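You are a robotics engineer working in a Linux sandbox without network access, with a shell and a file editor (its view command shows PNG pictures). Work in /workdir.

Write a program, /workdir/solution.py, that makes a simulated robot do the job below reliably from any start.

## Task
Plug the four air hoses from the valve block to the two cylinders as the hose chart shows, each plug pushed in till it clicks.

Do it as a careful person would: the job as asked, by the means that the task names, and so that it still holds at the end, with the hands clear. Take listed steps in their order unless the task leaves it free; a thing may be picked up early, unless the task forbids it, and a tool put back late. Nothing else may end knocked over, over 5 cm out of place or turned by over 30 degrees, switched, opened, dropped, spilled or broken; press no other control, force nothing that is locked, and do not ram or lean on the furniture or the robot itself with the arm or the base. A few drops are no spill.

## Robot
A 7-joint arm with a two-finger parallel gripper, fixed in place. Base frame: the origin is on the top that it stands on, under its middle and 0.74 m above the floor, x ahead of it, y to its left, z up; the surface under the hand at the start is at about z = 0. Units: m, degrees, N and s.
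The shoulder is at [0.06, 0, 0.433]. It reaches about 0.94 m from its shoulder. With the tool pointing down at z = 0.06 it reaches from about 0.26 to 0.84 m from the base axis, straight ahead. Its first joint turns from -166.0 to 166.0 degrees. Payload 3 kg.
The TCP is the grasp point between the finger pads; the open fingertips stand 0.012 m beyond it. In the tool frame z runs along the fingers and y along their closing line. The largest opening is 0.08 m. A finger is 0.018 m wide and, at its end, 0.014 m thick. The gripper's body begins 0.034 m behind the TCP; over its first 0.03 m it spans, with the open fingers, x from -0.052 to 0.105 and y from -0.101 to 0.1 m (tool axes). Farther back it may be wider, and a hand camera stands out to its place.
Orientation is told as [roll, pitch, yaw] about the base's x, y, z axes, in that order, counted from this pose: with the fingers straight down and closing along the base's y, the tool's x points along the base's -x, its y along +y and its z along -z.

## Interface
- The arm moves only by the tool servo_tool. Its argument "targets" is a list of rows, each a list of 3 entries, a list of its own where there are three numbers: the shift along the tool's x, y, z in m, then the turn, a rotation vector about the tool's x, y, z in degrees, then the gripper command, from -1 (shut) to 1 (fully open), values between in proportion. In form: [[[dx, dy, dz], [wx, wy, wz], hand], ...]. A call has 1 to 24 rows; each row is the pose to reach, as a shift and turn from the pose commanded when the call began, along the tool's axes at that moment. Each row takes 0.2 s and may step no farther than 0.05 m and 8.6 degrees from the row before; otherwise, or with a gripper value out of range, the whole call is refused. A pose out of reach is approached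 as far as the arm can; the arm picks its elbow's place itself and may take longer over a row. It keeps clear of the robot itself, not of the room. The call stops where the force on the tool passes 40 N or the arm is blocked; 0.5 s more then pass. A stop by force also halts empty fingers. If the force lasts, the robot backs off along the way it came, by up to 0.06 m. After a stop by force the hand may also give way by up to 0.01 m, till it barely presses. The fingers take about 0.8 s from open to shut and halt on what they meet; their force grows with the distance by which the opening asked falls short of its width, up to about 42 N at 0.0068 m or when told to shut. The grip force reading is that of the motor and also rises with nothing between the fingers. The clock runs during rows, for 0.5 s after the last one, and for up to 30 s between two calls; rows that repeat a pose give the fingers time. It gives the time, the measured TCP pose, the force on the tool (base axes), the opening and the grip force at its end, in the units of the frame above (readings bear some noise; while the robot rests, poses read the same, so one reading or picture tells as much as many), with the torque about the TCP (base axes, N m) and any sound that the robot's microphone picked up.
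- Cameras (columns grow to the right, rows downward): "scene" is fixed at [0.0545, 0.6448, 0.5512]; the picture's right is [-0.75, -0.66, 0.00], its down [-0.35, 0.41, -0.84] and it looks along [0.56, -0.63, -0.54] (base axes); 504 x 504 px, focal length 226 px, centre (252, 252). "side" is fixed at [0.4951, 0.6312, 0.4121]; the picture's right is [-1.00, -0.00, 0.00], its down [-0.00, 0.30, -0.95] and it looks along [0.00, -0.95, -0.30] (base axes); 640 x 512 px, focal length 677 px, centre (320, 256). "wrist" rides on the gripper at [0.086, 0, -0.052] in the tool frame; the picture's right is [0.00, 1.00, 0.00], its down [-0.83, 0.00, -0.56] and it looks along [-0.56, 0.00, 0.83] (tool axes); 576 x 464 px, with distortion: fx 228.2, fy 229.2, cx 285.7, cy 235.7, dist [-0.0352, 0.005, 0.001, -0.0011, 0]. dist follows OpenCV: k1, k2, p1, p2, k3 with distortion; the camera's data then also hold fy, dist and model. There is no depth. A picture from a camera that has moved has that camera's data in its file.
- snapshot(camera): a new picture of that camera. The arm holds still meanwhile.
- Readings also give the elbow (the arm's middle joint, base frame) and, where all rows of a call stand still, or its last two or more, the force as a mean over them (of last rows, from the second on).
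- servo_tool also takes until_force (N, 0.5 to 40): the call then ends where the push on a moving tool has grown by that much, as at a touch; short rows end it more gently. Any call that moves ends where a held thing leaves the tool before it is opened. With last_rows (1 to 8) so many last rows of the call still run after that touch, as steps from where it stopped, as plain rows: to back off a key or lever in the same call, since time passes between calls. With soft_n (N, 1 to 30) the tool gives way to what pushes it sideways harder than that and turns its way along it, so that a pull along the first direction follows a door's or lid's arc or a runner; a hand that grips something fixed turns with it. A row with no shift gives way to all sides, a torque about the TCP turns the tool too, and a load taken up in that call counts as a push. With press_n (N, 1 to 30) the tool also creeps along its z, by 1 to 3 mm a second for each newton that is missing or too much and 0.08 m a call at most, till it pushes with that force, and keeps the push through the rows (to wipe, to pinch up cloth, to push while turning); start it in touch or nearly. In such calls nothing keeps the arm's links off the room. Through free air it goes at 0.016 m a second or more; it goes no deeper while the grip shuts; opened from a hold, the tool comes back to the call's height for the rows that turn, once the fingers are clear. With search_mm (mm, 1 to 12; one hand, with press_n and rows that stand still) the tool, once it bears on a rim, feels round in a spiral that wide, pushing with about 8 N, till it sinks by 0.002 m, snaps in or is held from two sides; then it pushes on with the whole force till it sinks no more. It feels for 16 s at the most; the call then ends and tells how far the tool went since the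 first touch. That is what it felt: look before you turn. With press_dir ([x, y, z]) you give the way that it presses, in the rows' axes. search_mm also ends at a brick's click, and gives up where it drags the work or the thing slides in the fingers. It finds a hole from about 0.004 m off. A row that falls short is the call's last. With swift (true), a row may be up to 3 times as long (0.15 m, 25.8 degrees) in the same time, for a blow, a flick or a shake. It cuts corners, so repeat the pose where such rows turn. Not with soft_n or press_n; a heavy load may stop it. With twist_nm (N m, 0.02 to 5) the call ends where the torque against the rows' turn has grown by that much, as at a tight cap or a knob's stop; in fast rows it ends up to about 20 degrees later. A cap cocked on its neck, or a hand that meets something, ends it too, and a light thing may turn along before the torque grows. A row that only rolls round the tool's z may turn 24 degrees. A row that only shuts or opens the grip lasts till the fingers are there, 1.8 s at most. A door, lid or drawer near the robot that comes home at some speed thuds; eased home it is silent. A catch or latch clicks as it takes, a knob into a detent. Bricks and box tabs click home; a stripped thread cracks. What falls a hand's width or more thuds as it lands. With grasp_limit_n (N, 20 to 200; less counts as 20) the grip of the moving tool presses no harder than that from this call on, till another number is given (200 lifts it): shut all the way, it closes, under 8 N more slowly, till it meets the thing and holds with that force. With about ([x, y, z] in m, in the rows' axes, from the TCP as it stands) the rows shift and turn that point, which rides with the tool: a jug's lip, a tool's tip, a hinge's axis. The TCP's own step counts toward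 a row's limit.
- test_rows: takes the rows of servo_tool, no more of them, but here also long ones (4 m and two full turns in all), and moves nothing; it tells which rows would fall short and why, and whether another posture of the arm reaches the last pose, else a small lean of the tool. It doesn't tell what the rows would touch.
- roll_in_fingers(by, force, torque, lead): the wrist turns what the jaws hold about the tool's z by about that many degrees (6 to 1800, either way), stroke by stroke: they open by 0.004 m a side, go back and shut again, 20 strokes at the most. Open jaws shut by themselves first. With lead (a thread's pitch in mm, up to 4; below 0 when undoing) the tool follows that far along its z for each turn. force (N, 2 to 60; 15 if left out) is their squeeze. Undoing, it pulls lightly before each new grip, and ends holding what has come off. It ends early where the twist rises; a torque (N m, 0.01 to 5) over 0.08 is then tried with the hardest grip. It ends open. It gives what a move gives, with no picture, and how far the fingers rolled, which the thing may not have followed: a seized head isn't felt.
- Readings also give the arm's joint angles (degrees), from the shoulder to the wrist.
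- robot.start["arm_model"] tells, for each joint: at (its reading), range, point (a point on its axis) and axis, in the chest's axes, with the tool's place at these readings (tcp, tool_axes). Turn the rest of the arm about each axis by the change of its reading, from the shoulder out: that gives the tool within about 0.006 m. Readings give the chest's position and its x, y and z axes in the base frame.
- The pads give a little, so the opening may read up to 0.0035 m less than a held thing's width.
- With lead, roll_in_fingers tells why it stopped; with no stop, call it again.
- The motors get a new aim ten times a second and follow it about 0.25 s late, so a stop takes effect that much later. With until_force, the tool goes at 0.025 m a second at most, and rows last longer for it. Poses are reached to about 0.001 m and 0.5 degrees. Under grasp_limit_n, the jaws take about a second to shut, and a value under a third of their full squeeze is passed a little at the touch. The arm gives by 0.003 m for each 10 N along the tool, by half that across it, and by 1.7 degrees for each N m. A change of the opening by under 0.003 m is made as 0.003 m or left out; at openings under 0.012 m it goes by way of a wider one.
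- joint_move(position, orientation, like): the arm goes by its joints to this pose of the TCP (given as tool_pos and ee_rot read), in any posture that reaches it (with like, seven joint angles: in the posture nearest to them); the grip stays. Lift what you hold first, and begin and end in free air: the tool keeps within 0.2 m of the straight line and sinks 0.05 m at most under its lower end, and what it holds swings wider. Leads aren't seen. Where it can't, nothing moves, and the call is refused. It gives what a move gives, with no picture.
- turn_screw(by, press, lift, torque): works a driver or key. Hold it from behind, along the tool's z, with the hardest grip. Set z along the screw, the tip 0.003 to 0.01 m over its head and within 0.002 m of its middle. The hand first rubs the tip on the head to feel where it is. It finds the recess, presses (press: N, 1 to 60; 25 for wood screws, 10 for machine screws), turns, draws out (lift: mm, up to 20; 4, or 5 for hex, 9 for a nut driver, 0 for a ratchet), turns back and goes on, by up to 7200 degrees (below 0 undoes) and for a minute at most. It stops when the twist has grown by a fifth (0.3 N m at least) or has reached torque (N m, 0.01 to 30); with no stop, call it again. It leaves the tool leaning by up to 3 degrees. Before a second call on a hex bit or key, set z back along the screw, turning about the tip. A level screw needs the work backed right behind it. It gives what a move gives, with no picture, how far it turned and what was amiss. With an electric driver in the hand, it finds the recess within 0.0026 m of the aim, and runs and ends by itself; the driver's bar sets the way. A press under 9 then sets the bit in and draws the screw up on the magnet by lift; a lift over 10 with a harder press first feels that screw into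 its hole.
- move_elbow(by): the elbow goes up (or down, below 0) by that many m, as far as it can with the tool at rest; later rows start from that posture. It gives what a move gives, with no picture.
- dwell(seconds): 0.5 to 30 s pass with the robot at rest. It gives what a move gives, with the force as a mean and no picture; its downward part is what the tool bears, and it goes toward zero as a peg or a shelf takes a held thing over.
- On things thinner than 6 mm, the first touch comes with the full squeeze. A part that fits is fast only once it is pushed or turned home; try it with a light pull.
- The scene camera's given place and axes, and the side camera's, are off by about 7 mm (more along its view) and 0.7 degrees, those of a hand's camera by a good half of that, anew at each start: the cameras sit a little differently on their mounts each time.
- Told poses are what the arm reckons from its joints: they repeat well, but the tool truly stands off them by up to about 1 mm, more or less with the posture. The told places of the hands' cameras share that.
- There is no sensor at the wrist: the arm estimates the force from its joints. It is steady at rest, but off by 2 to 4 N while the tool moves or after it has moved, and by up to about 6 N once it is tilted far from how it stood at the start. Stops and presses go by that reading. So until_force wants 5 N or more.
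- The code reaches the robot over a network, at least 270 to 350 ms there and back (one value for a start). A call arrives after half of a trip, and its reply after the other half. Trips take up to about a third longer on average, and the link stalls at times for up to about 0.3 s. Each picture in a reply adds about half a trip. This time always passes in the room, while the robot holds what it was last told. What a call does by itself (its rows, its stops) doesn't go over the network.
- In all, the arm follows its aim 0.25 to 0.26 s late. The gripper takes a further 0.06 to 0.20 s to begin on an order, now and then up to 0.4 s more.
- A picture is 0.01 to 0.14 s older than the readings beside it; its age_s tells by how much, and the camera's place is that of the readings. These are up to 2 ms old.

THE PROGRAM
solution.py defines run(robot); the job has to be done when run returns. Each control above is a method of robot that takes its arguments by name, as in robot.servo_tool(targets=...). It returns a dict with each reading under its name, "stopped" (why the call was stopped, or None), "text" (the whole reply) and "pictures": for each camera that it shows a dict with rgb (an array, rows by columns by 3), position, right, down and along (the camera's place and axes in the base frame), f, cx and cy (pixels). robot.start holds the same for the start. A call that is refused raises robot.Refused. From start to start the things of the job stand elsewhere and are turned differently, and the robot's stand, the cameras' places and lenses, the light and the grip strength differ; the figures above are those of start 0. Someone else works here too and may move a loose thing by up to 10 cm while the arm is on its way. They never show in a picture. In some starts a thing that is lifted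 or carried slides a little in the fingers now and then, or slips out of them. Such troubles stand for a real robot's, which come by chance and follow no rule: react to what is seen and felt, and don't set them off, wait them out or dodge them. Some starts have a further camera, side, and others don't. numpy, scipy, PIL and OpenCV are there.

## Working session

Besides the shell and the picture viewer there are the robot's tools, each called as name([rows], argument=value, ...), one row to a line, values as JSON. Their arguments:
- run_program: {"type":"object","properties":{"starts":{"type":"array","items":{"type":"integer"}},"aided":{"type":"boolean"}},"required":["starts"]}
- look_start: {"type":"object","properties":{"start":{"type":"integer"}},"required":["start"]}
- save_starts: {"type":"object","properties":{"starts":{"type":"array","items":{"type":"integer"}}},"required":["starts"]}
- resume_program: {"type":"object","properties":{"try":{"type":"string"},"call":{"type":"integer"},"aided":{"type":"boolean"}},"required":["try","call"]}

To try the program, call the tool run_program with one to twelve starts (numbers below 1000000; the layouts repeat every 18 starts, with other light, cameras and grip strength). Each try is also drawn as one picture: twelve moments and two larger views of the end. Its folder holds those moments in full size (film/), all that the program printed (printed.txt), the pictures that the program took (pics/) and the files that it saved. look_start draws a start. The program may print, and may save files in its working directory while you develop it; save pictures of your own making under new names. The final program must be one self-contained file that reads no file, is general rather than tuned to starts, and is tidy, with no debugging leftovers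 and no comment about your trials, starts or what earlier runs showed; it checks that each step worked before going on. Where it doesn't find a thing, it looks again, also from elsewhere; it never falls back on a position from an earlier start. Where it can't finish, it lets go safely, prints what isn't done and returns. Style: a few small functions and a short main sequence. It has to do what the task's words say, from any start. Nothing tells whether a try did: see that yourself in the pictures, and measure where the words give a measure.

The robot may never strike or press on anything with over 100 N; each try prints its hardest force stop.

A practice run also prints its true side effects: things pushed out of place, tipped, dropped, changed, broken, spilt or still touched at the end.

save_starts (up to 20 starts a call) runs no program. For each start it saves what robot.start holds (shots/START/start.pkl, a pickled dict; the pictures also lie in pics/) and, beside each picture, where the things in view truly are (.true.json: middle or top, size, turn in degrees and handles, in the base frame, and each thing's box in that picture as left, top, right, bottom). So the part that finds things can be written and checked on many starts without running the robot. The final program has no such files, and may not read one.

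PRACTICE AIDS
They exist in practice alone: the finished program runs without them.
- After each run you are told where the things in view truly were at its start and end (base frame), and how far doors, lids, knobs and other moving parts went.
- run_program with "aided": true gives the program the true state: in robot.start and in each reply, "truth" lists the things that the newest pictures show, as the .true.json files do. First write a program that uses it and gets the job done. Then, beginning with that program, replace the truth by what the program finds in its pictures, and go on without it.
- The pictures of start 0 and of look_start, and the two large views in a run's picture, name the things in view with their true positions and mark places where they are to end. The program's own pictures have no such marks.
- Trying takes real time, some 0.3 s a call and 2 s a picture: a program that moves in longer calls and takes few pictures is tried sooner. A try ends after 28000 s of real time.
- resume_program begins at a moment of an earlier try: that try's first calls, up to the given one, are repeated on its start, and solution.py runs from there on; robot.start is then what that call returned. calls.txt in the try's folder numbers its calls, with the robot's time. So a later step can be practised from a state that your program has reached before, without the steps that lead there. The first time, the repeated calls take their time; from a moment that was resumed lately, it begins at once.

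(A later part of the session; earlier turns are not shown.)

```bash
cd /workdir && cat src/e_scene.py src/f_plan.py
```

```text
@dataclass(eq=False)
class Hose:
    ends: list        # its two plugs, the left one first; a plug that isn't seen has no match
    line: np.ndarray  # its way from the left plug to the right one
    under: set        # the colours of the hoses that cross over it

    @property
    def loose(self):
        return [plug for plug in self.ends if not plug.home]

    def other(self, plug):
        return self.ends[plug is self.ends[0]]


def seated_pose(socket):
    return np.array([SEATED_X, SOCKET_Y[socket], SOCKET_Z, INWARD, 0])


def seen_home(views, colour, socket):
    """Do the views show a plug of the colour all the way in the socket?"""
    gaps = np.arange(-0.004, 0.02, 0.001)
    poses = seated_pose(socket) + gaps[:, None] * [1, 0, 0, 0, 0]
    match = plug_match(views_of(views, poses[0, :3]) or views, colour, poses)
    return match.max() > 0.5 and gaps[match.argmax()] < 0.006


def find_hose(views, maps, colour, sockets, clicked):
    """The hose of a colour, with a socket for each plug so that it makes a plain loop; None if it isn't seen."""
    own = maps[colour] * (BENCH[..., 0] > 0.002)
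    if np.sum(own > 0.6) < 30:
        return None
    others = np.max([maps[name] for name in COLOURS if name != colour], axis=0)
    ends = [Plug(colour, seated_pose(socket), 1.0, socket, True) for socket in sockets if socket in clicked]
    if len(ends) < 2:
        ends += [plug for plug in find_plugs(views, colour, maps[colour])
                 if all(length(plug.at(0) - end.at(0)) > 0.015 for end in ends)][:2 - len(ends)]
    while len(ends) < 2:
        thickest = BENCH.reshape(-1, 3)[cv2.blur(own, (5, 5)).argmax()]
        line = trace(own, others, ends[0].at(-0.02) if ends else thickest)
        ends.append(Plug(colour, np.array([*line[-1], heading_of(line[-1] - line[-8:][0]), 0])))
    if not ends[0].home:
        ends.sort(key=lambda plug: plug.pose[1])
    elif ends[0].socket != sockets[0]:
        ends.reverse()
    for plug, socket, side in zip(ends, sockets, (90, -90)):
        plug.socket, plug.pose[3] = socket, nearest_turn(plug.pose[3], INWARD + side)
    line = trace(own, others, ends[0].at(-0.02), ends[1].at(-0.02))
    hidden = own[cells(line)] < 0.35
    return Hose(ends, line, {name for name in COLOURS if np.sum(hidden & (maps[name][cells(line)] > 0.6)) > 1})


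def distance_to(mask):
    return cv2.distanceTransform(np.uint8(~mask), cv2.DIST_L2, 5) * CELL


def room_round(colour, layer, plugs):
    """For each cell of the bench, how far it is from the hose and the plugs of the colour."""
    def stroke(plug, back, front, width, value):
        rows, columns = cells(plug.at([back, front]))
        cv2.line(taken, *zip(columns.tolist(), rows.tolist()), value, int(width / CELL))

    taken = np.uint8(layer > 0.5)
    for plug in plugs if colour == "yellow" else ():
        stroke(plug, 0.012, 0.028, 0.026, 0)  # brass looks yellow too
    for plug in plugs:
        if plug.colour == colour and plug.match:
            stroke(plug, -0.008, 0.012, 0.014, 1)
            stroke(plug, 0.012, 0.031, 0.006, 1)
    return distance_to((taken > 0) & (BENCH[..., 0] > 0.002))


def bench_edge(maps):
    """The x at which the warm colour of the wood ends."""
    warmth = np.median(maps["brass"], axis=1)
    fall = (warmth[:-8] - warmth[8:]) * (BENCH[4:-4, 0, 0] > 0.15)
    return BENCH[fall.argmax() + 4, 0, 0]


class Scene:
    """The hoses as they lie, the plugs that have clicked and are still home, and the free room on the bench."""

    def __init__(self, views, wiring, clicked):
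        self.seated = {socket for socket in clicked if seen_home(views, wiring[socket], socket)}
        maps = bench_maps(views, 0.006)
        hoses = {colour: find_hose(views, maps, colour, [k for k in range(8) if wiring[k] == colour], self.seated)
                 for colour in COLOURS}
        self.hoses = {colour: hose for colour, hose in hoses.items() if hose}
        self.plugs = [plug for hose in self.hoses.values() for plug in hose.ends]
        self.room = {colour: room_round(colour, maps[colour], self.plugs) for colour in self.hoses}
        self.edge = bench_edge(maps)


# ---------------------------------------------------------------- ways to take hold

@dataclass(frozen=True)
class Grasp:
    kind: str          # by the sleeve's "sides", by the plug's "ends", or by the "hose" behind it
    turn: float        # the hand's heading less the plug's
    lean: float
    along: float       # the TCP lies this far ahead of the sleeve's middle,
    above: float       # this far above it
    back: float        # and this far back against the hand's heading
    opening: float
    widths: tuple      # between which the jaws stop on a good hold
    squeeze: float

    def hand(self, plugs):
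        """The hand's poses for plugs at these poses."""
        heading = plugs[..., 3] + self.turn
        place = plug_points(plugs, self.along) + self.above * UP - self.back * toward(heading)
        lean = np.clip(self.lean + plugs[..., 4] * np.cos(np.radians(self.turn)), 0, 35)
        return np.concatenate([place, heading[..., None], lean[..., None]], axis=-1)

    def footprint(self, plugs):
        """The places on the bench that have to be free of other things."""
        if self.kind == "ends":
            return plug_points(plugs, np.arange(-0.03, 0.036, 0.005))
        half = self.opening / 2 + 0.012
        along, across = np.meshgrid([-0.008, 0, 0.008], np.linspace(-half, half, 11))
        return plug_points(plugs, self.along + along.ravel(), across.ravel())


FORWARD = Grasp("sides", 0, 15, -0.002, 0.0072, 0, 0.026, (0.0145, 0.0195), 200)
BY_ENDS = Grasp("ends", 90, 30, 0.0035, 0.0143, 0.0083, 0.046, (0.026, 0.034), 20)
BY_HOSE = Grasp("hose", 0, 5, 0, 0.0098, 0, 0.02, (0.002, 0.009), 20)
PLUG_GRASPS = ([replace(FORWARD, turn=turn) for turn in (0, 180, -180)]
               + [replace(BY_ENDS, turn=turn) for turn in (90, -90, 270, -270)]
               + [replace(BY_ENDS, turn=turn, lean=35, above=0.0118, back=0.0119) for turn in (90, -90)])


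def hand_outline(opening):
    """Points on the hand's low edges, in the tool's axes."""
    half, sides = opening / 2, (-1, 1)
    fingers = [(x, side * (half + y), z) for x, side in product((-0.009, 0.009), sides)
               for y, z in ((0, 0.012), (0.014, 0.012), (0.018, -0.005), (0.026, -0.02))]
    body = [(side * x, y, z) for side, y in product(sides, np.linspace(-0.1, 0.1, 11))
            for x, z in ((0.02, -0.034), (0.032, -0.055))]
    boxes = [(x, y, z) for y in (-0.02, 0, 0.02)
             for x, z in ((-0.052, -0.042), (0.066, -0.048), (0.09, -0.031), (0.105, -0.05))]
    return np.array(fingers + body + boxes)


def clearance(frame, hands, opening, sockets):
    """How far the hand stays from the rail, what is behind it, the plugs in the sockets and the robot's stand."""
    def gap(points, mid_x, mid_y, depth, width, top):
        x, y, z = np.moveaxis(np.float32(points), -1, 0)
        return np.maximum(np.maximum(abs(x - mid_x) - depth, abs(y - mid_y) - width), z - top).min(axis=-1)

    points = hands[..., None, :3] + hand_outline(opening) @ hand_axes(hands)
    boxes = [(-0.0345, 0, 0.0375, 0.35, 0.015), (-0.03, 0, 0.031, 0.325, BLOCK_TOP),
             (-0.032, 0, 0.018, 0.08, SOLENOID_TOP), (-0.585, 0, 0.5, 0.5, 0.3)]
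    boxes += [(0.025, SOCKET_Y[socket], 0.025, 0.009, SOCKET_Z + 0.009) for socket in sockets]
    return np.min([gap(points, *box) for box in boxes] + [gap(frame.outer(points), *STAND)], axis=0)


def from_loop(points, hose):
    """How far the points lie outside the loop that the hose makes once it is plugged in."""
    left, right = (SOCKET_Y[plug.socket] for plug in hose.ends)
    return np.hypot(np.maximum(points[..., 0] - 0.125, 0), points[..., 1] - (left + right) / 2) - (right - left) / 2


def towed(plug, places):
    """The poses in which a plug ends up when the hose's other plug is taken to the places."""
    away = (plug.at(0) - places[..., :3]) * [1, 1, 0]
    pull = np.maximum(length(away) - HOSE_SPAN, 0)[..., None]
    trailing = vector(SLEEVE_RADIUS, nearest_turn(heading_of(away), plug.pose[3]), 0)
    return np.concatenate([(plug.at(0) - unit(away) * pull)[..., :2],
                           plug.pose[2:] + ramp(pull, 0, 0.06) * (trailing - plug.pose[2:])], axis=-1)


# ---------------------------------------------------------------- choosing the next step

@dataclass
class Step:
    cost: float
    plug: Plug
    grasp: Grasp
    held: np.ndarray         # the pose of what the fingers close on: the plug, or a place on its hose
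    goal: np.ndarray = None  # where that is to be laid down; None to plug it in


class Planner:
    """Chooses between plugging in a plug and moving one to where it can be taken from behind, ready to go in.

    A cost of 1 is about as bad as one more step. An order is a tuple of the colours still to be plugged in.
    """
    STUCK, NO = 3.0, 100.0
    PLACES = np.array(list(product(np.arange(0.09, 0.28, 0.015), np.arange(-0.3, 0.41, 0.025), [SLEEVE_RADIUS])))

    def __init__(self, arm, scene, history):
        self.arm, self.scene, self.history = arm, scene, history
        self.loops = tuple(colour for colour, hose in scene.hoses.items() if not hose.loose)
        self.known = {}

    def fenced(self, plug, poses, earlier):
        """Would the plug lie inside a loop that is far from its socket, so that its hose gets threaded through?"""
        loops = [self.scene.hoses[colour] for colour in self.loops + earlier]
        return np.any([(from_loop(poses, hose) < 0) & (from_loop(seated_pose(plug.socket), hose) > 0.05)
                       for hose in loops] + [poses[..., 0] * 0], axis=0)

    def hold_cost(self, plug, grasp, poses, earlier=(), margin=0.001):
        """For the hand to get at the plug or its hose at the poses, once the earlier hoses are plugged in."""
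        scene, hands, feet = self.scene, grasp.hand(poses), grasp.footprint(poses)
        sockets = scene.seated | {end.socket for colour in earlier for end in scene.hoses[colour].ends}
        strain, gap = self.arm.strain(hands), clearance(self.arm.frame, hands, grasp.opening, sockets)
        room = np.min([abs(from_loop(feet, hose)) - 0.012 if colour in earlier else scene.room[colour][cells(feet)]
                       for colour, hose in scene.hoses.items() if colour != plug.colour] + [feet[..., 0] * 0 + 1], axis=0)
        tried = sum(length(poses[..., :2] - step.held[:2]) < 0.02 for step in self.history
                    if step.plug.socket == plug.socket and step.grasp.kind == grasp.kind)
        return (self.NO * ((strain > 1) | (gap < 0.0015)) + 0.6 * strain ** 2 + 0.3 * ramp(gap, 0.01, 0.003)
                + 2 * (room.min(axis=-1) < 0.001) + 3 * (room < margin).mean(axis=-1) + 0.45 * tried
                + 0.3 * (grasp.kind == "ends") + self.NO * (abs(poses[..., 4]) > (45 if grasp.kind == "sides" else 20))
                + 1.5 * self.fenced(plug, poses, earlier))

    def trouble(self, plug, poses, earlier, meanwhile=()):
        """The extra steps for a plug at the poses: none if it is ready after the earlier hoses, else a move."""
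        ready = self.hold_cost(plug, FORWARD, poses, earlier) + (abs(poses[..., 4]) > 20) * 1.5
        move = 1.2 + np.min([self.hold_cost(plug, grasp, poses, meanwhile) for grasp in PLUG_GRASPS], axis=0)
        unseen = (plug.match == 0) & (length(poses[..., :2] - plug.pose[:2]) < 0.06)
        return np.minimum(np.minimum(ready, move) + self.NO * unseen, self.STUCK)

    def trouble_now(self, plug, earlier, meanwhile=()):
        key = (plug, frozenset(earlier), meanwhile)
            self.known[key] = 0 if plug.home else self.trouble(plug, plug.pose, earlier, meanwhile)

    def ready(self, plug):
        return self.trouble_now(plug, ()) < 1.2

    def work(self, order):
        """What an order costs: moves, hoses taken from under others, and a begun hose left waiting."""
        return sum(sum(self.trouble_now(plug, order[:k]) for plug in hose.ends)
                   + 0.6 * len(hose.under & set(order[k:])) + k * (3 * (len(hose.loose) == 1) - hose.line[:, 0].mean())
                   for k, hose in enumerate(map(self.scene.hoses.get, order)))

    def resting_places(self, plug, order, towing):
        """Poses where the plug could be laid, and what each adds to the trouble that its hose makes."""
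        scene, hose = self.scene, self.scene.hoses[plug.colour]
        other, earlier = hose.other(plug), order[:order.index(plug.colour)]
        side, turns = 1 if plug is hose.ends[0] else -1, np.arange(30, 151, 15)
        trailing, way = towed(other, self.PLACES), self.PLACES - plug.at(0)
        chord = (self.PLACES - trailing[:, :3]) * [1, 1, 0]
        cost = 1.5 * length(way) + self.NO * (length(way) < 0.025)
        cost += 1.5 * np.any([from_loop(plug.at(0) + share * way, scene.hoses[colour]) < -0.01 for colour in self.loops
                              for share in (0.3, 0.5, 0.7)] + [cost * 0], axis=0)
        for near in scene.plugs:
            if near.colour != plug.colour and not near.home:
                along = np.clip(np.sum((near.at(0) - trailing[:, :3]) * unit(chord), axis=1), 0, length(chord))
                beside = length((trailing[:, :3] + along[:, None] * unit(chord) - near.at(0))[:, :2])
                cost += (0.8 if near.colour in earlier else 0.3) * ramp(beside, 0.04, 0.02)
        if other.home:
            cost += self.NO * (length(chord) > HOSE_SPAN - 0.04) + 6 * np.maximum(0.3 - length(chord), 0)
            bent = abs(turns - 75) / 150
        else:
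            gain = self.trouble_now(other, earlier, earlier[:1]) - self.trouble(other, trailing, earlier, earlier[:1])
            cost += 6 * (HOSE_SPAN - length(chord)) - gain + self.NO * (towing & (gain < 0.5))
            bent = abs(nearest_turn(INWARD + side * turns - heading_of(chord)[:, None], 0)) / 60
        poses = np.array([(*place, INWARD + side * turn, 0) for place in self.PLACES for turn in turns])
        cost = (cost[:, None] + bent).ravel()
        cost += 4 * ramp(plug_points(poses, [-0.04, 0.03])[..., 0].max(axis=1), scene.edge - 0.06, scene.edge) ** 2
        poses, cost = poses[np.argsort(cost)[:1500]], np.sort(cost)[:1500]
        cost += self.hold_cost(plug, FORWARD, poses, earlier, 0.01) + self.hold_cost(plug, FORWARD, poses, (), 0.01) / 3
        cost += ramp(clearance(self.arm.frame, FORWARD.hand(poses), FORWARD.opening, range(8)), 0.015, 0)
        best = np.argsort(cost)[:300]
        return poses[best], cost[best] - self.trouble_now(plug, earlier, earlier[:1])

    def holds(self, plug):
        """The best ways to take hold of a plug or its hose: (cost, grasp, the held thing's pose, the plug's lead)."""
        hose = self.scene.hoses[plug.colour]
        found = [(self.hold_cost(plug, grasp, plug.pose), grasp, plug.pose, 0) for grasp in PLUG_GRASPS if plug.match]
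        line = hose.line if plug is hose.ends[0] else hose.line[::-1]
        for k, turn in product(range(8, min(len(line) - 30, 80), 4), (0, 180, -180)):
            grasp, lead = replace(BY_HOSE, turn=turn), 0.02 + 1.1 * CELL * k
            heading = nearest_turn(heading_of(line[k - 5] - line[k + 5]), plug.pose[3])
            pose = np.array([*line[k, :2], 0.003, heading, 0])
            found.append((self.hold_cost(plug, grasp, pose) + 1 + 8 * lead, grasp, pose, lead))
        return sorted(found, key=lambda hold: hold[0])[:6]

    def moves(self, plug, order):
        """The steps that would get a plug into a better place: moving it, or towing it by the other plug."""
        for mover in self.scene.hoses[plug.colour].loose:
            poses, costs = self.resting_places(mover, order, mover is not plug)
            for cost, grasp, held, lead in self.holds(mover):
                goals = np.column_stack([plug_points(poses, -lead), poses[:, 3:]])
                goals[:, 2] = held[2] if lead else SLEEVE_RADIUS
                total = cost + costs + self.hold_cost(mover, grasp, goals) / 3
                yield Step(total.min(), mover, grasp, held, goals[total.argmin()])

    def insertion(self, plug):
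        """The step that plugs it in, rated by how it leaves the hose's other plug."""
        other, socket = self.scene.hoses[plug.colour].other(plug), seated_pose(plug.socket)
        slack = np.maximum(HOSE_SPAN - length(other.at(0) - socket[:3]), 0)
        cost = 0 if other.home else self.trouble(other, towed(other, socket), ()) + 10 * slack
        return Step(cost, plug, FORWARD, plug.pose)

    def next_step(self):
        """Plugs in the first hose of the best order, once its plugs are ready and it won't shut in any other."""
        orders = sorted(permutations(set(self.scene.hoses) - set(self.loops)), key=self.work)
        last_resorts = []
        for order in {order[0]: None for order in orders if order}:
            order = next(candidate for candidate in orders if candidate[0] == order)
            hose = self.scene.hoses[order[0]]
            awkward = [plug for plug in hose.loose if not self.ready(plug)]
            shut_in = [plug for k, colour in enumerate(order) for plug in self.scene.hoses[colour].loose
                       if k and len(hose.loose) == 2 and self.trouble_now(plug, order[:k], order[:1]) > 2.5]
            moves = sorted((step for plug in awkward + shut_in for step in self.moves(plug, order)), key=lambda s: s.cost)
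            insertions = sorted((self.insertion(plug) for plug in hose.loose if self.ready(plug)), key=lambda s: s.cost)
            if moves and moves[0].cost < 1.5:
                return moves[0]
            if not awkward:
                return insertions[0]
            last_resorts += moves[:1] + [replace(step, cost=step.cost + 2) for step in insertions[:1]]
        return min((step for step in last_resorts if step.cost < self.NO / 4), key=lambda s: s.cost, default=None)
```

```bash
cd /workdir && cat src/g_act.py dbg.py dv.py build.py ev.sh show.py
```

```text
# ---------------------------------------------------------------- handling a plug

CARRY_Z = 0.078


def look_closely(arm, step):
    """Where the thing to be held truly lies, seen from two sides; None if it is no longer there."""
    colour, hand = step.plug.colour, step.grasp.hand(step.held)
    over = shifted(hand, *(0.1 * UP - (0.09 - 0.0012 * hand[4]) * toward(hand[3])))
    views = [arm.look_from(shifted(over, *(side * toward(step.held[3] + 90)))) for side in (0.035, -0.035)]
    if step.grasp.kind == "hose":
        return fit_hose(views, colour, step.held)
    plug = fit_plug(views, colour, step.held[:3])
    plug.pose[3] = nearest_turn(plug.pose[3], step.held[3])
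    same = length(plug.at(0) - step.held[:3]) < 0.015 and abs(plug.pose[3] - step.held[3]) < 20
    return plug.pose if plug.match > 0.45 and same else None


def fit_hose(views, colour, pose):
    """The piece of hose near the pose; None if there is none."""
    def score(moves):
        poses = np.column_stack([plug_points(pose, 0, moves[:, 0]) + moves[:, 1:2] * UP, pose[3:] + moves[:, 2:]])
        points = plug_points(poses, *(a.ravel() for a in np.meshgrid([-0.008, 0, 0.008], [-0.005, -0.002, 0.002, 0.005])))
        return np.mean([view.sample([colour], points)[0] @ np.repeat([-1, 1, 1, -1], 3) / 6 for view in views], axis=0)

    moves = np.array(list(product(np.arange(-0.02, 0.02, 0.001), np.arange(0, 0.03, 0.002), (-15, 0, 15), [0])))
    move, match = climb(score, moves[np.argmax(score(moves) - 5 * abs(moves[:, 0]))], (0.001, 0.001, 5, 0))
    z = pose[2] + (move[1] if move[1] > 0.002 else 0)
    return np.array([*plug_points(pose, 0, move[0])[:2], z, pose[3] + move[2], 0]) if match > 0.4 else None


def holding(arm, grasp):
    return grasp.widths[0] < arm.width < grasp.widths[1]


def lower(arm, pose):
    """Comes down on the pose from above; False if something is in the way."""
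    if not arm.follow(shifted(pose, z=0.02), hold=1):
        return False
    arm.resync()
    return arm.follow(pose, step=0.005, until_force=10) or arm.tcp[2] < pose[2] + 0.003


def let_go(arm, opening):
    arm.grip(opening)
    arm.follow(shifted(arm.aim, z=0.06), step=0.02)


def take(arm, grasp, held):
    """Closes the fingers on the thing at the pose held; False, with the hand clear again, if they miss."""
    hand = grasp.hand(held)
    arm.opening = grasp.opening
    if arm.follow(shifted(hand, z=0.08)) and lower(arm, hand):
        arm.grip(0, grasp_limit_n=grasp.squeeze)
        if holding(arm, grasp):
            return True
    let_go(arm, grasp.opening)
    return False


def carry(arm, grasp, *stations):
    """Lifts what is held and takes it through the stations; False if it is lost or caught."""
    height = max(stations[0][2], arm.aim[2] + 0.01)
    return (arm.follow(shifted(arm.aim, z=height - arm.aim[2]), step=0.02)
            and arm.follow(*stations, step=0.025) and holding(arm, grasp))


def lay_down(arm, grasp, goal, *by_way_of):
    """Lays what is held at the pose goal; False if it is lost, or caught and set down on the way."""
    hand = grasp.hand(goal)
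    height = 0.045 if grasp.kind == "hose" else CARRY_Z
    arrived = holding(arm, grasp) and carry(arm, grasp, *by_way_of, shifted(hand, z=height - hand[2]))
    if arm.width > 0.002:
        lower(arm, shifted(arm.aim, z=hand[2] + 0.001 - arm.aim[2]))
    let_go(arm, grasp.opening)
    return arrived


def way_round(start, plug, scene):
    """Stations to the front of the plug's socket, outside the loops in between so that its hose doesn't hook them."""
    other = scene.hoses[plug.colour].other(plug)
    front = np.array([0.08, SOCKET_Y[plug.socket], CARRY_Z, INWARD, FORWARD.lean])
    low, high = sorted((start[1], front[1]))
    between = any(low - 0.02 < SOCKET_Y[socket] < high + 0.02 for socket in scene.seated - {other.socket})
    stations = np.linspace(start, front, 5)[1:]
    stations[:, 0], stations[:, 2] = 0.25 if between else np.maximum(stations[:, 0], 0.13), CARRY_Z
    if other.home:
        leash = np.sqrt(np.maximum(0.34 ** 2 - (stations[:, 1] - other.pose[1]) ** 2, 0))
        stations[:, 0] = np.minimum(stations[:, 0], np.maximum(leash, start[0]))
    return [*stations, front]


def push_home(arm, front):
    """Feels for the socket from the pose front and pushes till the plug clicks."""
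    for rise in (0, 0.007, -0.007):
        arm.follow(shifted(front, x=0.01, z=rise), step=0.02, hold=1)
        arm.resync()
        if not holding(arm, FORWARD):
            return False
        arm.follow(shifted(front, z=rise), step=0.005)
        arm.follow(arm.aim, hold=2, press_n=30, search_mm=8, press_dir=(arm.aim_axes @ toward(INWARD)).tolist())
        if "snap" in str(arm.reply.get("heard")):
            return True
    arm.follow(shifted(front, x=0.04), step=0.02)
    return False


def plug_in(arm, plug, held, scene):
    """Takes the plug in the fingers to its socket and clicks it home; if that fails, it is laid back."""
    front = np.array([0.0365, SOCKET_Y[plug.socket], SOCKET_Z + arm.tcp[2] - held[2], INWARD, FORWARD.lean])
    in_socket, stations = length(held[:3] - seated_pose(plug.socket)[:3]) < 0.02, way_round(arm.aim, plug, scene)
    arrived = in_socket or carry(arm, FORWARD, *stations)
    if arrived and push_home(arm, front):
        let_go(arm, FORWARD.opening)
        return True
    back = np.array([0.16, held[1], SLEEVE_RADIUS, INWARD, 0]) if in_socket else held
    lay_down(arm, FORWARD, back, *(stations[::-1] if arrived else ()))
    return False


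# ---------------------------------------------------------------- the job

MOST_STEPS = 50
LOOKOUTS = [(0.45, 0, 0.46, 180, 25), (0.4, -0.25, 0.46, 150, 25), (0.4, 0.25, 0.46, 210, 25), (0.4, 0, 0.55, 300, 30)]
SURVEYS = [[(0.19, -0.14, 0.25, INWARD, 18), (0.24, 0.03, 0.25, INWARD, 18), (0.19, 0.2, 0.25, INWARD, 18)],
           [(0.3, -0.2, 0.22, INWARD + 30, 25), (0.16, -0.05, 0.2, INWARD, 25), (0.3, 0.25, 0.22, INWARD - 30, 25)]]


def find_rail(arm):
    """Sets the arm's frame on the rail's sockets and calibrates the camera's mount."""
    for lookout in LOOKOUTS:
        arm.adopt(Frame(arm.frame.inner(np.zeros(3)), -arm.frame.facing))
        view = arm.look_from(lookout)
        rail, match = search_rail(view)
        if match < 0.7:
            continue
        arm.adopt(facing_the_hoses(view, rail))
        above = arm.look_from((0.2, 0, 0.33, INWARD, 30))
        close = [arm.look_from((0.14, y, 0.12, INWARD, 62)) for y in (-0.15, 0, 0.15)]
        turned = [arm.look_from((0.17, y, 0.2, INWARD + turn, 30)) for y, turn in ((0.1, -60), (0, 0), (-0.1, 60))]
        arm.mount = calibrate([above] + close + turned)
        move, match = fit_sockets(close)
        if match > 0.22:
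            arm.adopt(Frame(vector(*move[:2], 0), move[2]))
            return
    raise Trouble("the sockets weren't found")


def find_wiring(arm):
    for x, y, z in ((0.2, 0, 0.3), (0.1, 0, 0.22), (0.12, 0.15, 0.25), (0.12, -0.12, 0.25), (0.3, 0, 0.35)):
        wiring = read_chart(arm.look_from((x, y, z, INWARD, 72)))
        if wiring:
            return wiring
    raise Trouble("the hose chart couldn't be read")


def survey(arm, wiring, clicked):
    """The scene on the bench, looked at again from elsewhere if a plug is missing in it."""
    views = []
    for stations in SURVEYS:
        views += [arm.look_from(pose) for pose in stations[::1 if arm.tcp[1] < 0 else -1]]
        scene = Scene(views, wiring, clicked)
        if scene.seated == clicked and sum(plug.match > 0 for plug in scene.plugs) == len(wiring):
            break
    return scene


def carry_out(arm, step, scene):
    """Does one step and ends with the hand empty; False if it didn't work."""
    held = look_closely(arm, step)
    if held is None or not take(arm, step.grasp, held):
        return False
    return plug_in(arm, step.plug, held, scene) if step.goal is None else lay_down(arm, step.grasp, step.goal)


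def plug_hoses(arm, wiring, seated):
    """Looks, chooses a step and does it, till every plug has clicked and is seen in its socket."""
    history, idle = [], 0
    while True:
        scene = survey(arm, wiring, seated)
        seated &= scene.seated
        if len(seated) == len(wiring):
            return
        if idle == 3 or len(history) == MOST_STEPS:
            raise Trouble("the remaining plugs couldn't be brought to their sockets")
        step = Planner(arm, scene, history).next_step()
        idle = 0 if step else idle + 1
        if step:
            history.append(step)
            if carry_out(arm, step, scene) and step.goal is None:
                seated.add(step.plug.socket)


def run(robot):
    arm, seated = Arm(robot), set()
    try:
        find_rail(arm)
        wiring = find_wiring(arm)
        plug_hoses(arm, wiring, seated)
        print("All four hoses are plugged in.")
    except (Trouble, robot.Refused) as trouble:
        print(f"Not done: {trouble}. Empty sockets, from the left:", [k + 1 for k in range(8) if k not in seated])
        let_go(arm, max(arm.opening, FORWARD.opening))
# ---- development only
import sys as _sys, pickle as _pickle, time as _time, traceback as _tb
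_sys.path.insert(0, '/workdir')
import dv as _dv
_log = open('log.txt', 'w', buffering=1)
_S = {'n': 0, 'pics': 0, 'calls': 0, 'T': {}}
def _p(*a): print(*a, file=_log)
def _pp(*a): _p('#!', *a)
_mm = _dv.mm
def _wrap(obj, name, before=None, after=None):
    isdict = isinstance(obj, dict); f = obj[name] if isdict else getattr(obj, name)
    def g(*a, **k):
        if before: before(*a, **k)
        r = f(*a, **k)
        if after: after(r, *a, **k)
        return r
    if isdict: obj[name] = g
    else: setattr(obj, name, g)
def _after_follow(ok, arm, *st, **k):
    r = arm.reply; want = st[-1]
    _p('  t%.0f' % r['time'], _mm(want), 'e', np.round((arm.tcp - want[:3]) * 1e3, 1), 'F', np.round(arm.frame.axes @ r['wrist_force'], 0), 'w%.1f' % (r['width'] * 1e3),
       'q', [round(a) for a in r['joint angles']], 's%.1f' % arm.strain(want), {a: b for a, b in k.items() if a not in ('step', 'hold', 'press_dir')} or '', (r['stopped'] or '')[:60], r.get('heard') or '')
    if 'press_n' in k: _p('## press', np.round((arm.tcp - want[:3]) * 1e3, 1), r.get('heard'), 'w%.1f' % (r['width'] * 1e3), str(r['stopped'])[17:70])
    if r['stopped'] and 'press_n' not in k: _pp('    STOP', _mm(want), np.round(arm.tcp * 1e3), r['stopped'][8:60])
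    if r.get('heard') and 'press_n' not in k: _pp('    HEARD', r['heard'], _mm(want))
_wrap(Arm, 'follow', after=_after_follow)
class _Rob:
    def __init__(s, r): s._r = r; s.start = r.start; s.Refused = r.Refused
    def __getattr__(s, n):
        def f(**k):
            q = getattr(s._r, n)(**k); _S['calls'] += 1
            if n == 'snapshot':
                _S['pics'] += 1; _S['T'] = q.get('truth', [])
            return q
        return f
def _after_look(v, arm):
    v.k = _S['pics']; v.T = _S['T']; _p('  pic', v.k, 'call', _S['calls'])
_wrap(Arm, 'look', after=_after_look)
def _truth_near(arm, colour, pose):
    T = [q for c, q in _dv.true_plugs(_S['T'], arm.frame) if c == colour]
    if not T or pose is None: return ''
    q = min(T, key=lambda q: length(q[:3] - pose[:3])); e = pose - q
    return 'err al %.1f ac %.1f z %.1f h %.0f p %.0f' % (e[:3] @ toward(q[3]) * 1e3, e[:3] @ toward(q[3] + 90) * 1e3, e[2] * 1e3, nearest_turn(e[3], 0), e[4])
def _after_scene(r, scene, views, *a):
    scene.views = views
_wrap(Scene, '__init__', after=_after_scene)
def _after_next(step, pl):
    sc = pl.scene; _S['n'] += 1
    order = min(permutations(set(sc.hoses) - set(pl.loops)), key=pl.work)
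    im = _dv.draw(sc.views, sc, step, '%d ' % _S['n'] + ''.join(c[0] for c in order)); cv2.imwrite('step%02d.png' % _S['n'], im[..., ::-1])
    _pickle.dump(dict(frame=(pl.arm.frame.origin, pl.arm.frame.facing), mount=pl.arm.mount, pics=[v.k for v in sc.views], clicked=sc.seated, history=[(h.plug.socket, h.grasp.kind, h.held) for h in pl.history]), open('step%02d.pkl' % _S['n'], 'wb'))
    st = ' '.join(p.colour[0] + ('H' if p.home else '?' if not p.match else 'R' if pl.ready(p) else 'S' if pl.trouble_now(p, ()) > 2.9 else 'm') for p in sc.plugs)
    _pp('%d t%.0f call %d' % (_S['n'], pl.arm.reply['time'], _S['calls']), st, step and '| %s%d %s %d %s -> %s' % (step.plug.colour[0], step.plug.socket, step.grasp.kind, step.grasp.turn, _mm(step.held), 'IN' if step.goal is None else _mm(step.goal)))
_wrap(Planner, 'next_step', after=_after_next)
_G = globals()
_wrap(_G, 'look_closely', after=lambda r, arm, step, *a: _pp('    close: none') if r is None else _p('## close', _mm(r), _truth_near(arm, step.plug.colour, r)))
_wrap(_G, 'take', after=lambda r, arm, *a: r or _pp('    take failed'))
_wrap(_G, 'carry', after=lambda r, arm, *a: r or _pp('    carry failed w %.1f' % (arm.width * 1e3)))
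_wrap(_G, 'push_home', after=lambda r, arm, *a: r or _pp('    push failed'))
_wrap(_G, 'fit_sockets', after=lambda r, *a: _p('## sockets', r))
_wrap(_G, 'calibrate', after=lambda r, *a: _p('## mount', np.round(r * 1e3, 1)))
MOST_STEPS = 26
_t0 = _time.time()
def _before_follow(arm, *st, **k):
    if 'press_n' in k: arm.look(); _p('## inhand pic', _S['pics'], _truth_near(arm, _S['plug'].colour, seated_pose(_S['plug'].socket) + [0.0173, 0, 0, 0, 0]))
_wrap(Arm, 'follow', before=_before_follow)
_wrap(_G, 'carry_out', before=lambda arm, step, sc: _S.update(plug=step.plug))
_run = run
def run(robot):
    try: _run(_Rob(robot))
    except Exception: _pp(_tb.format_exc()); print(_tb.format_exc())
    try:
        sc = _S.get('last')
        if sc: cv2.imwrite('step99.png', _dv.draw(sc.views, sc, None, 'end')[..., ::-1])
    except Exception: pass
    _pp('steps', _S['n'], 'calls', _S['calls'], 'real %.0f s' % (_time.time() - _t0)); print('steps', _S['n'])
_wrap(Scene, '__init__', after=lambda r, scene, *a: _S.update(last=scene))
from sv import *
import pickle
P=prog
cal=pickle.load(open('/workdir/cal.pkl','rb'))
BASE=P.Frame(np.zeros(3),0.)
def rail(s): return P.Frame(cal[s][1],cal[s][2])
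def mkview(p,frame,mount,opening=0.08):
    if isinstance(p,str): p=loadpic(p)
    tool=(Rc(p).T@CAM).T;tcp=p['position']-np.array([0.0863,0,-0.0515])@tool
    return P.View(p,frame,mount,frame.inner(tcp),tool@frame.axes.T,opening)
def views(s,ks=None,frame=None): return [mkview(p,frame or rail(s),cal[s][0]) for k,p in enumerate(pics(s)) if ks is None or k in ks]
def rgbat(v,X): return cv2.remap(v.rgb*v.free[...,None],v.project(X),None,cv2.INTER_CUBIC)
def true_plugs(T,frame):
    o=[]
    for t in T:
        if t['name'].endswith('hose plug'):
            col=t['name'].split()[0];hs=[h for h in T if h['name']==col+' air hose']
            c=np.array(t['centre'])
            if not hs: continue
            e=min((np.array(k) for k in hs[0]['corners']),key=lambda k:np.linalg.norm(k-c));d=P.unit(c-e)
            d2=d@frame.axes.T
            o.append((col,np.array([*frame.inner(c-0.007*d),P.heading_of(d2),np.degrees(np.arcsin(d2[2]))])))
    return o
def mm(p): return '[%6.1f %6.1f %5.1f %4.0f %3.0f]'%(*(p[:3]*1000),p[3],p[4])
RGB={'red':(255,60,60),'yellow':(255,255,0),'blue':(80,140,255),'green':(0,255,0)}
def topview(V):
    X=P.BENCH+0.006*P.UP
    L=np.array([rgbat(v,X) for v in V]);st=np.array([P.unit(v.place-P.BENCH)[...,2]*(v.sample(['seen'],X)[0]>0.99) for v in V])
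    return np.take_along_axis(L,st.argmax(0)[None,...,None],0)[0]
def px(p,k=1.5): return tuple(int(round(a)) for a in (((p[1]-P.BENCH[0,0,1])/P.CELL+0.5)*k-0.5,((p[0]-P.BENCH[0,0,0])/P.CELL+0.5)*k-0.5))
def draw(V,scene,step,text=''):
    im=cv2.resize(topview(V),None,fx=1.5,fy=1.5,interpolation=cv2.INTER_CUBIC)
    for c,h in scene.hoses.items():
        for p in h.line[::6]: cv2.circle(im,px(p),0,(255,255,255),-1)
        for p in h.ends: cv2.arrowedLine(im,px(p.at(0)),px(p.at(0.035)),(255,255,255) if p.match else (255,0,255),1,tipLength=0.3)
    if step:
        for pose,col in ((step.held,(0,255,255)),(step.goal,(255,0,255))):
            if pose is None: continue
            h=step.grasp.hand(pose);A=P.hand_axes(h)
            cv2.line(im,px(h[:3]-0.1*A[1]-0.034*A[2]),px(h[:3]+0.1*A[1]-0.034*A[2]),col,1);cv2.line(im,px(h[:3]),px(h[:3]+0.07*A[0]),col,1)
            if pose is step.goal: cv2.arrowedLine(im,px(pose),px(P.plug_points(pose,0.035)),RGB[step.plug.colour],2,tipLength=0.3)
        text+=' %s%d %s %d %s c%.1f'%(step.plug.colour[0],step.plug.socket,step.grasp.kind,step.grasp.turn,'IN' if step.goal is None else 'move',step.cost)
    text+=' '+' '.join(c[0]+'<'+''.join(k[0] for k in h.under) for c,h in scene.hoses.items() if h.under)
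    cv2.putText(im,text,(60,345),0,0.6,(255,255,255),2)
    return im[20:352,55:695]
WIRING=['red','blue','red','yellow','blue','green','yellow','green']
def fakearm(frame):
    a=P.Arm.__new__(P.Arm);a.frame=frame;return a
def rundir(r): return glob.glob('/workdir/runs/%s'%r)[0]
def runpic(r,k): return sorted(glob.glob(rundir(r)+'/pics/*_wrist.png'))[k]
def loadstep(r,n):
    d=pickle.load(open(rundir(r)+'/step%02d.pkl'%n,'rb'));f=P.Frame(*d['frame'])
    return [mkview(runpic(r,k),f,d['mount']) for k in d['pics']],fakearm(f),d
import glob,sys
src=''.join(open(f).read() for f in sorted(glob.glob('/workdir/src/*.py')))
open('/workdir/prog.py','w').write(src)
if len(sys.argv)>1: open('/workdir/solution.py','w').write(src+''.join('\n\n'+open(f).read() for f in sys.argv[1:] if f!='-'))
grep '^#!' runs/$1/log.txt | sed -e 's/^#! //' -e 's/\.[0-9]\b//g' -e 's/  */ /g' -e 's/\[ /[/g' -e 's/ t[0-9]* call / c/' | cut -c1-${2:-130}
import sys,glob
from dev import *
d=glob.glob('/workdir/runs/%s'%sys.argv[1])[0]
fs=sorted(glob.glob(d+'/step*.png'))
if len(sys.argv)>2: fs=fs[int(sys.argv[2])-1:int(sys.argv[3])]
sheet([cv2.imread(f)[...,::-1] for f in fs[:18]],3,'/workdir/v/a.png',0.85 if len(fs)>12 else 1)
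```

```bash
cd /workdir && ls runs | tail -30 && for s in 8 11 6 3; do echo "== $s"; bash ev.sh 012_start$s; done
```

```text
007_start1003
007_start5
007_start5004
007_start500500
007_start8
007_start8080
008_start1
008_start2
008_start3
008_start4
008_start5
008_start6
008_start7
008_start8
008_start9
009_start10
009_start11
009_start12
009_start13
009_start14
009_start15
009_start16
009_start17
009_start19
010_start0
011_start11
012_start11
012_start3
012_start6
012_start8
== 8
1 c24 rS rR ym ym bR bR gm gS | r2 sides 0 [125 145 8 98 0] -> [180 225 8 90 0]
2 c44 rR rR ym ym bR bR gm gS | y6 ends 90 [58 259 8 86 0] -> [150 300 8 75 0]
3 c64 rR rR ym yR bR bR gm gS | g7 hose 0 [88 154 3 145 0] -> [223 338 3 75 0]
4 c84 rR rm ym yR bR bR gR gR | g5 sides 0 [113 -12 8 256 0] -> IN
5 c106 rR rm ym yR bR bR gH gR | g7 sides 0 [232 387 8 89 0] -> IN
6 c128 rR rR ym yR bR bR gH gH | y3 ends -90 [38 -115 8 262 0] -> [120 -125 8 270 0]
7 c148 rR rR yR yR bR bR gH gH | y3 sides 0 [117 -124 8 271 0] -> IN
8 c170 rR rm yH yR bR bR gH gH | y6 sides 0 [146 327 8 95 0] -> IN
9 c192 rR rR yH yH bR bR gH gH | r0 sides 0 [179 -206 8 271 0] -> IN
10 c214 rH rS yH yH bR bR gH gH | r2 sides 0 [169 149 8 89 0] -> [225 100 8 90 0]
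 STOP [169 149 15 90 15] [170. 149. 19.] in row 4: the force on the tool changed by as much a
 take failed
11 c229 rH rS yH yH bR bR gH gH | b1 sides 0 [231 -201 7 268 0] -> IN
12 c251 rH rS yH yH bH bR gH gH | b4 sides 0 [239 197 8 74 0] -> IN
13 c273 rH rS yH yH bH bH gH gH | r2 hose 0 [174 46 3 90 0] -> [253 -54 3 105 0]
 STOP [172 46 12 89 5] [174. 46. 18.] in row 4: the force on the tool changed by as much a
 take failed
14 c288 rH rS yH yH bH bH gH gH | r2 sides 0 [164 145 8 92 0] -> [225 50 8 105 0]
 STOP [164 146 15 93 15] [164. 146. 19.] in row 4: the force on the tool changed by as much a
 take failed
15 c303 rH rS yH yH bH bH gH gH | r2 ends 90 [164 145 8 94 0] -> [225 50 8 105 0]
 STOP [172 151 22 184 30] [173. 151. 26.] in row 4: the force on the tool changed by as much a
 take failed
16 c318 rH rS yH yH bH bH gH gH | r2 hose 0 [170 70 3 101 0] -> [246 -28 3 105 0]
 STOP [170 70 12 97 5] [170. 69. 18.] in row 4: the force on the tool changed by as much a
 take failed
17 c333 rH rS yH yH bH bH gH gH | r2 hose 0 [170 22 3 79 0] -> [259 -79 3 105 0]
 STOP [169 22 12 84 5] [170. 22. 18.] in row 4: the force on the tool changed by as much a
 take failed
18 c348 rH rS yH yH bH bH gH gH | r2 hose 0 [172 46 3 90 0] -> [253 -54 3 105 0]
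 STOP [172 46 12 89 5] [173. 46. 18.] in row 4: the force on the tool changed by as much a
 take failed
19 c363 rH rS yH yH bH bH gH gH | r2 ends 90 [164 145 8 92 0] -> [225 50 8 105 0]
 take failed
20 c379 rH rm yH yH bH bH gH gH | r2 sides 180 [149 139 8 98 0] -> [255 50 8 90 0]
21 c399 rH rR yH yH bH bH gH gH | r2 sides 0 [268 64 8 48 0] -> IN
steps 21 calls 422 real 974 s
== 11
1 c24 rS rm yS ym bR bR gS gm | g7 ends 90 [62 196 8 97 0] -> [135 300 8 90 0]
2 c44 rS rm yS ym bR bR gR gR | y6 ends 90 [16 242 8 91 0] -> [90 400 8 90 0]
3 c64 rS rm ym yR bR bR gR gR | r2 ends 90 [207 203 8 90 0] -> [180 275 8 90 0]
4 c84 rR rR ym yR bR bR gR gR | y3 ends -90 [36 -26 8 259 0] -> [165 -25 8 270 0]
5 c104 rR rR yR yR bR bR gR gm | y3 sides 0 [163 -24 8 271 0] -> IN
6 c126 rR rR yH yR bR bR gR gm | y6 sides 0 [101 335 8 106 -0] -> IN
7 c148 rR rR yH yH bR bR gR gR | g7 sides 0 [134 297 8 90 0] -> IN
8 c170 rR rR yH yH bR bR gR gH | g5 sides 0 [124 -132 8 251 0] -> IN
9 c192 rR rR yH yH bR bR gH gH | r2 sides 0 [179 273 8 88 0] -> IN
10 c214 rS rH yH yH bR bR gH gH | r0 hose 0 [236 -156 3 270 0] -> [219 421 3 255 0]
 STOP [219 421 45 255 5] [208. 114. 50.] in row 14: the force on the tool passed its limit at
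 carry failed w 4
11 c234 rm rH yH yH bR bR gH gH | r0 ends -90 [226 27 8 297 -2] -> [180 250 8 255 0]
12 c254 rR rH yH yH bR bR gH gH | r0 sides 0 [165 244 9 302 2] -> IN
 carry failed w 15
 STOP [165 247 16 302 16] [166. 247. 19.] in row 5: the force on the tool changed by as much a
13 c277 rm rH yH yH bR bR gH gH | r0 ends -90 [166 246 8 318 0] -> [165 275 8 255 0]
14 c297 rR rH yH yH bR bR gH gH | r0 sides 0 [149 266 9 310 5] -> IN
 carry failed w 14
 STOP [149 267 16 308 19] [150. 268. 20.] in row 4: the force on the tool changed by as much a
15 c320 rm rH yH yH bR bR gH gH | r0 ends -90 [143 259 9 330 5] -> [120 250 8 255 0]
16 c340 rm rH yH yH bR bR gH gH | r0 sides -180 [110 245 9 312 0] -> [120 275 8 255 0]
 STOP [109 246 15 130 15] [111. 246. 30.] in row 4: the force on the tool changed by as much a
 take failed
17 c355 rm rH yH yH bR bR gH gH | r0 ends -90 [117 254 8 318 3] -> [120 300 8 255 0]
18 c375 rm rH yH yH bR bR gH gH | r0 ends 90 [45 267 8 113 0] -> [135 300 8 225 0]
 close: none
19 c385 rm rH yH yH bR bR gH gH | r0 ends 90 [45 266 8 113 0] -> [135 300 8 225 0]
 close: none
20 c395 rm rH yH yH bR bR gH gH | r0 ends 90 [46 267 8 113 0] -> [135 300 8 225 0]
 close: none
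21 c405 rm rH yH yH bR bR gH gH | r0 ends 90 [45 267 8 115 0] -> [135 300 8 225 0]
 close: none
22 c415 rS rH yH yH bR bR gH gH | r0 ends 90 [45 267 8 114 0] -> [135 300 8 225 0]
 close: none
23 c425 rS rH yH yH bR bR gH gH | r0 ends 90 [46 267 8 115 -0] -> [135 300 8 225 0]
 close: none
24 c435 rS rH yH yH bR bR gH gH | b1 sides 0 [256 -111 7 276 0] -> IN
25 c457 rS rH yH yH bH bR gH gH | b4 sides 0 [228 201 8 76 0] -> IN
26 c479 rS rH yH yH bH bH gH gH | r0 ends 90 [47 267 8 118 -2] -> [135 300 8 225 0]
 close: none
steps 26 calls 491 real 1102 s
== 6
1 c24 rR rR ym yS bR bR gR gm | y3 ends -90 [17 -200 8 272 0] -> [180 -250 8 285 0]
2 c44 rR rR yR ym bR bR gR gm | b4 sides 0 [156 152 8 109 0] -> IN
3 c66 rm rR yR ym bR bH gR gm | b1 sides 0 [248 -279 8 273 0] -> IN
4 c88 rR rR yR ym bH bH gR gm | g7 ends 90 [61 128 8 100 0] -> [165 200 8 90 0]
5 c108 rR rR yR ym bH bH gR gR | y6 ends 90 [24 151 8 108 0] -> [165 300 8 90 0]
6 c128 rR rR yR yR bH bH gR gm | y3 sides 0 [156 -131 8 268 0] -> IN
7 c150 rR rR yH yR bH bH gR gR | y6 sides 0 [173 304 9 111 4] -> IN
8 c172 rR rR yH yH bH bH gR gR | g7 sides 0 [164 199 8 89 0] -> IN
 push failed
9 c207 rR rR yH yH bH bH gR gR | g7 sides 0 [165 201 8 100 0] -> IN
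 push failed
 STOP [165 200 16 102 15] [165. 201. 21.] in row 4: the force on the tool changed by as much a
10 c242 rR rR yH yH bH bH gR gR | g7 sides 0 [162 202 8 125 0] -> IN
 push failed
 STOP [162 201 16 126 15] [163. 202. 19.] in row 4: the force on the tool changed by as much a
11 c277 rR rR yH yH bH bH gR gm | g5 sides 0 [163 -154 8 233 0] -> [165 -275 8 270 0]
12 c297 rR rR yH yH bH bH gR gR | g7 sides 0 [173 156 8 92 0] -> IN
 push failed
 STOP [172 156 16 93 15] [173. 155. 19.] in row 4: the force on the tool changed by as much a
13 c332 rm rR yH yH bH bH gR gR | g7 sides 0 [171 160 8 123 0] -> IN
 push failed
14 c367 rR rR yH yH bH bH gR gR | g7 sides 0 [171 161 8 138 0] -> IN
 push failed
15 c402 rR rR yH yH bH bH gR gm | g7 ends 90 [168 159 8 144 0] -> [165 275 8 90 0]
16 c422 rR rR yH yH bH bH gR gR | g7 sides 0 [163 273 8 97 0] -> IN
 push failed
 STOP [163 273 16 98 15] [164. 273. 22.] in row 4: the force on the tool passed its limit at 
17 c457 rR rR yH yH bH bH gR gR | g7 sides 0 [165 279 8 107 0] -> IN
 push failed
 STOP [165 280 16 108 15] [165. 280. 18.] in row 4: the force on the tool changed by as much a
18 c498 rm rR yS yH gS gR | g5 hose 0 [202 202 3 307 0] -> [260 -138 3 285 0]
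 take failed
 STOP [206 174 250 180 18] [203. 191. 175.] in row 11: the arm was blocked (arm near the robot's
19 c515 rm rR yR yH bR bR gm gR | y3 sides 0 [20 -22 39 179 -2] -> IN
 HEARD pop [46 -22 47 180 15]
20 c535 rm rR yH yH bR bR gm gR | g5 ends -90 [191 -131 8 255 0] -> [165 -200 8 270 0]
21 c555 rR rR yH yH bR bR gR gR | b4 sides 0 [19 22 39 180 5] -> IN
 HEARD pop [46 22 46 180 15]
22 c575 rR rR yH yH bR bH gR gm | b1 sides 0 [19 -132 38 180 -2] -> IN
 HEARD pop [46 -132 47 180 15]
23 c595 rm rR yH yH bH bH gm gR | g7 sides 0 [172 225 8 97 0] -> [165 300 8 90 0]
24 c615 rm rR yH yH bH bH gm gR | g5 ends -270 [192 -127 8 268 0] -> [240 -250 8 270 0]
 STOP [184 -130 22 -3 30] [183. -131. 22.] in row 1: the force on the tool passed its limit at 
25 c637 rm rR yH yH bH bH gR gm | g5 sides 0 [241 -249 8 274 0] -> [150 -300 8 270 0]
26 c657 rR rR yH yH bH bH gR gm | g7 ends 90 [191 123 8 91 0] -> [195 150 8 90 0]
steps 26 calls 679 real 2092 s
== 3
1 c24 rm rR yR ym bR bR gm gS | y6 ends 90 [86 175 8 111 0] -> [180 250 8 90 0]
2 c44 rm rR yR yR bR bR gm gS | g5 ends -90 [39 -148 8 269 0] -> [180 -175 8 285 0]
3 c64 rm rR yR yR bR bR gm gm | y6 sides 0 [179 249 8 90 0] -> IN
4 c86 rm rR yR yH bR bR gm gm | y3 sides 0 [134 -173 8 269 0] -> IN
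5 c108 rR rR yH yH bR bR gm gS | g5 hose 0 [216 -104 3 270 0] -> [170 -188 3 285 0]
6 c128 rR rR yH yH bR bR gm gm | r0 sides 0 [297 -116 8 304 0] -> IN
7 c150 rH rS yH yH bR bR gm gm | b4 sides 0 [243 148 8 90 0] -> IN
8 c172 rH rS yH yH bR bH gm gm | b1 sides 0 [264 -293 8 288 0] -> IN
9 c202 rH rS yH yH bH bH gm gm | g7 ends 90 [70 191 8 109 0] -> [180 225 8 90 0]
10 c222 rH rS yH yH bH bH gm gm | g7 ends 90 [178 223 8 86 0] -> [180 275 8 90 0]
11 c242 rH rm yH yH bH bH gR gR | r2 sides 0 [161 145 8 93 0] -> [225 125 8 105 0]
 STOP [161 145 15 91 15] [162. 145. 20.] in row 5: the force on the tool changed by as much a
 take failed
12 c257 rH rS yH yH bH bH gm gm | r2 ends 90 [160 145 8 94 0] -> [225 125 8 105 0]
13 c277 rH rm yH yH bH bH gm gm | r2 ends 90 [213 130 8 72 0] -> [225 25 8 105 0]
14 c297 rH rm yH yH bH bH gS gm | r2 ends 90 [225 70 8 98 0] -> [225 0 8 105 0]
15 c317 rH rm yH yH bH bH gm gm | r2 ends 90 [221 70 8 114 0] -> [225 25 8 105 0]
16 c337 rH rS yH yH bH bH gm gm | g7 ends 90 [198 242 8 86 0] -> [180 350 8 90 0]
17 c357 rH rS yH yH bH bH gm gm | g5 ends -90 [107 -68 8 237 0] -> [180 -250 8 285 0]
18 c377 rH rS yH yH bH bH gm gm | g7 ends 90 [178 180 8 84 0] -> [180 250 8 90 0]
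19 c397 rH rm yH yH bH bH gm gm | r2 hose 0 [214 88 3 84 0] -> [234 88 3 105 0]
20 c417 rH rR yH yH bH bH gR gm | r2 sides 0 [230 127 10 94 -6] -> IN
 push failed
 STOP [232 127 78 93 15] [215. 35. 75.] in row 20: the force on the tool passed its limit at
 carry failed w 15
 STOP [214 34 21 123 14] [215. 33. 43.] in row 2: the force on the tool changed by as much a
21 c458 rR rR yH yH bH bH gm gm | g5 ends -270 [182 -203 7 272 0] -> [165 -250 8 270 0]
22 c479 rS rR yH yH bH bH gm gm | g5 ends -270 [164 -246 8 271 0] -> [195 -275 8 270 0]
23 c501 rS rR yH yH bH bH gm gm | g7 ends 90 [166 154 8 82 0] -> [165 200 8 90 0]
24 c521 rS rR yH yH bH bH gm gm | g7 ends 90 [165 199 8 87 0] -> [165 250 8 90 0]
25 c541 rR rR yH yH bH bH gm gm | g5 ends -270 [190 -178 8 276 0] -> [165 -275 8 270 0]
26 c563 rS rR yH yH bH bH gm gR | g7 sides 0 [163 157 8 87 0] -> [165 200 8 90 0]
steps 26 calls 585 real 1780 s
```

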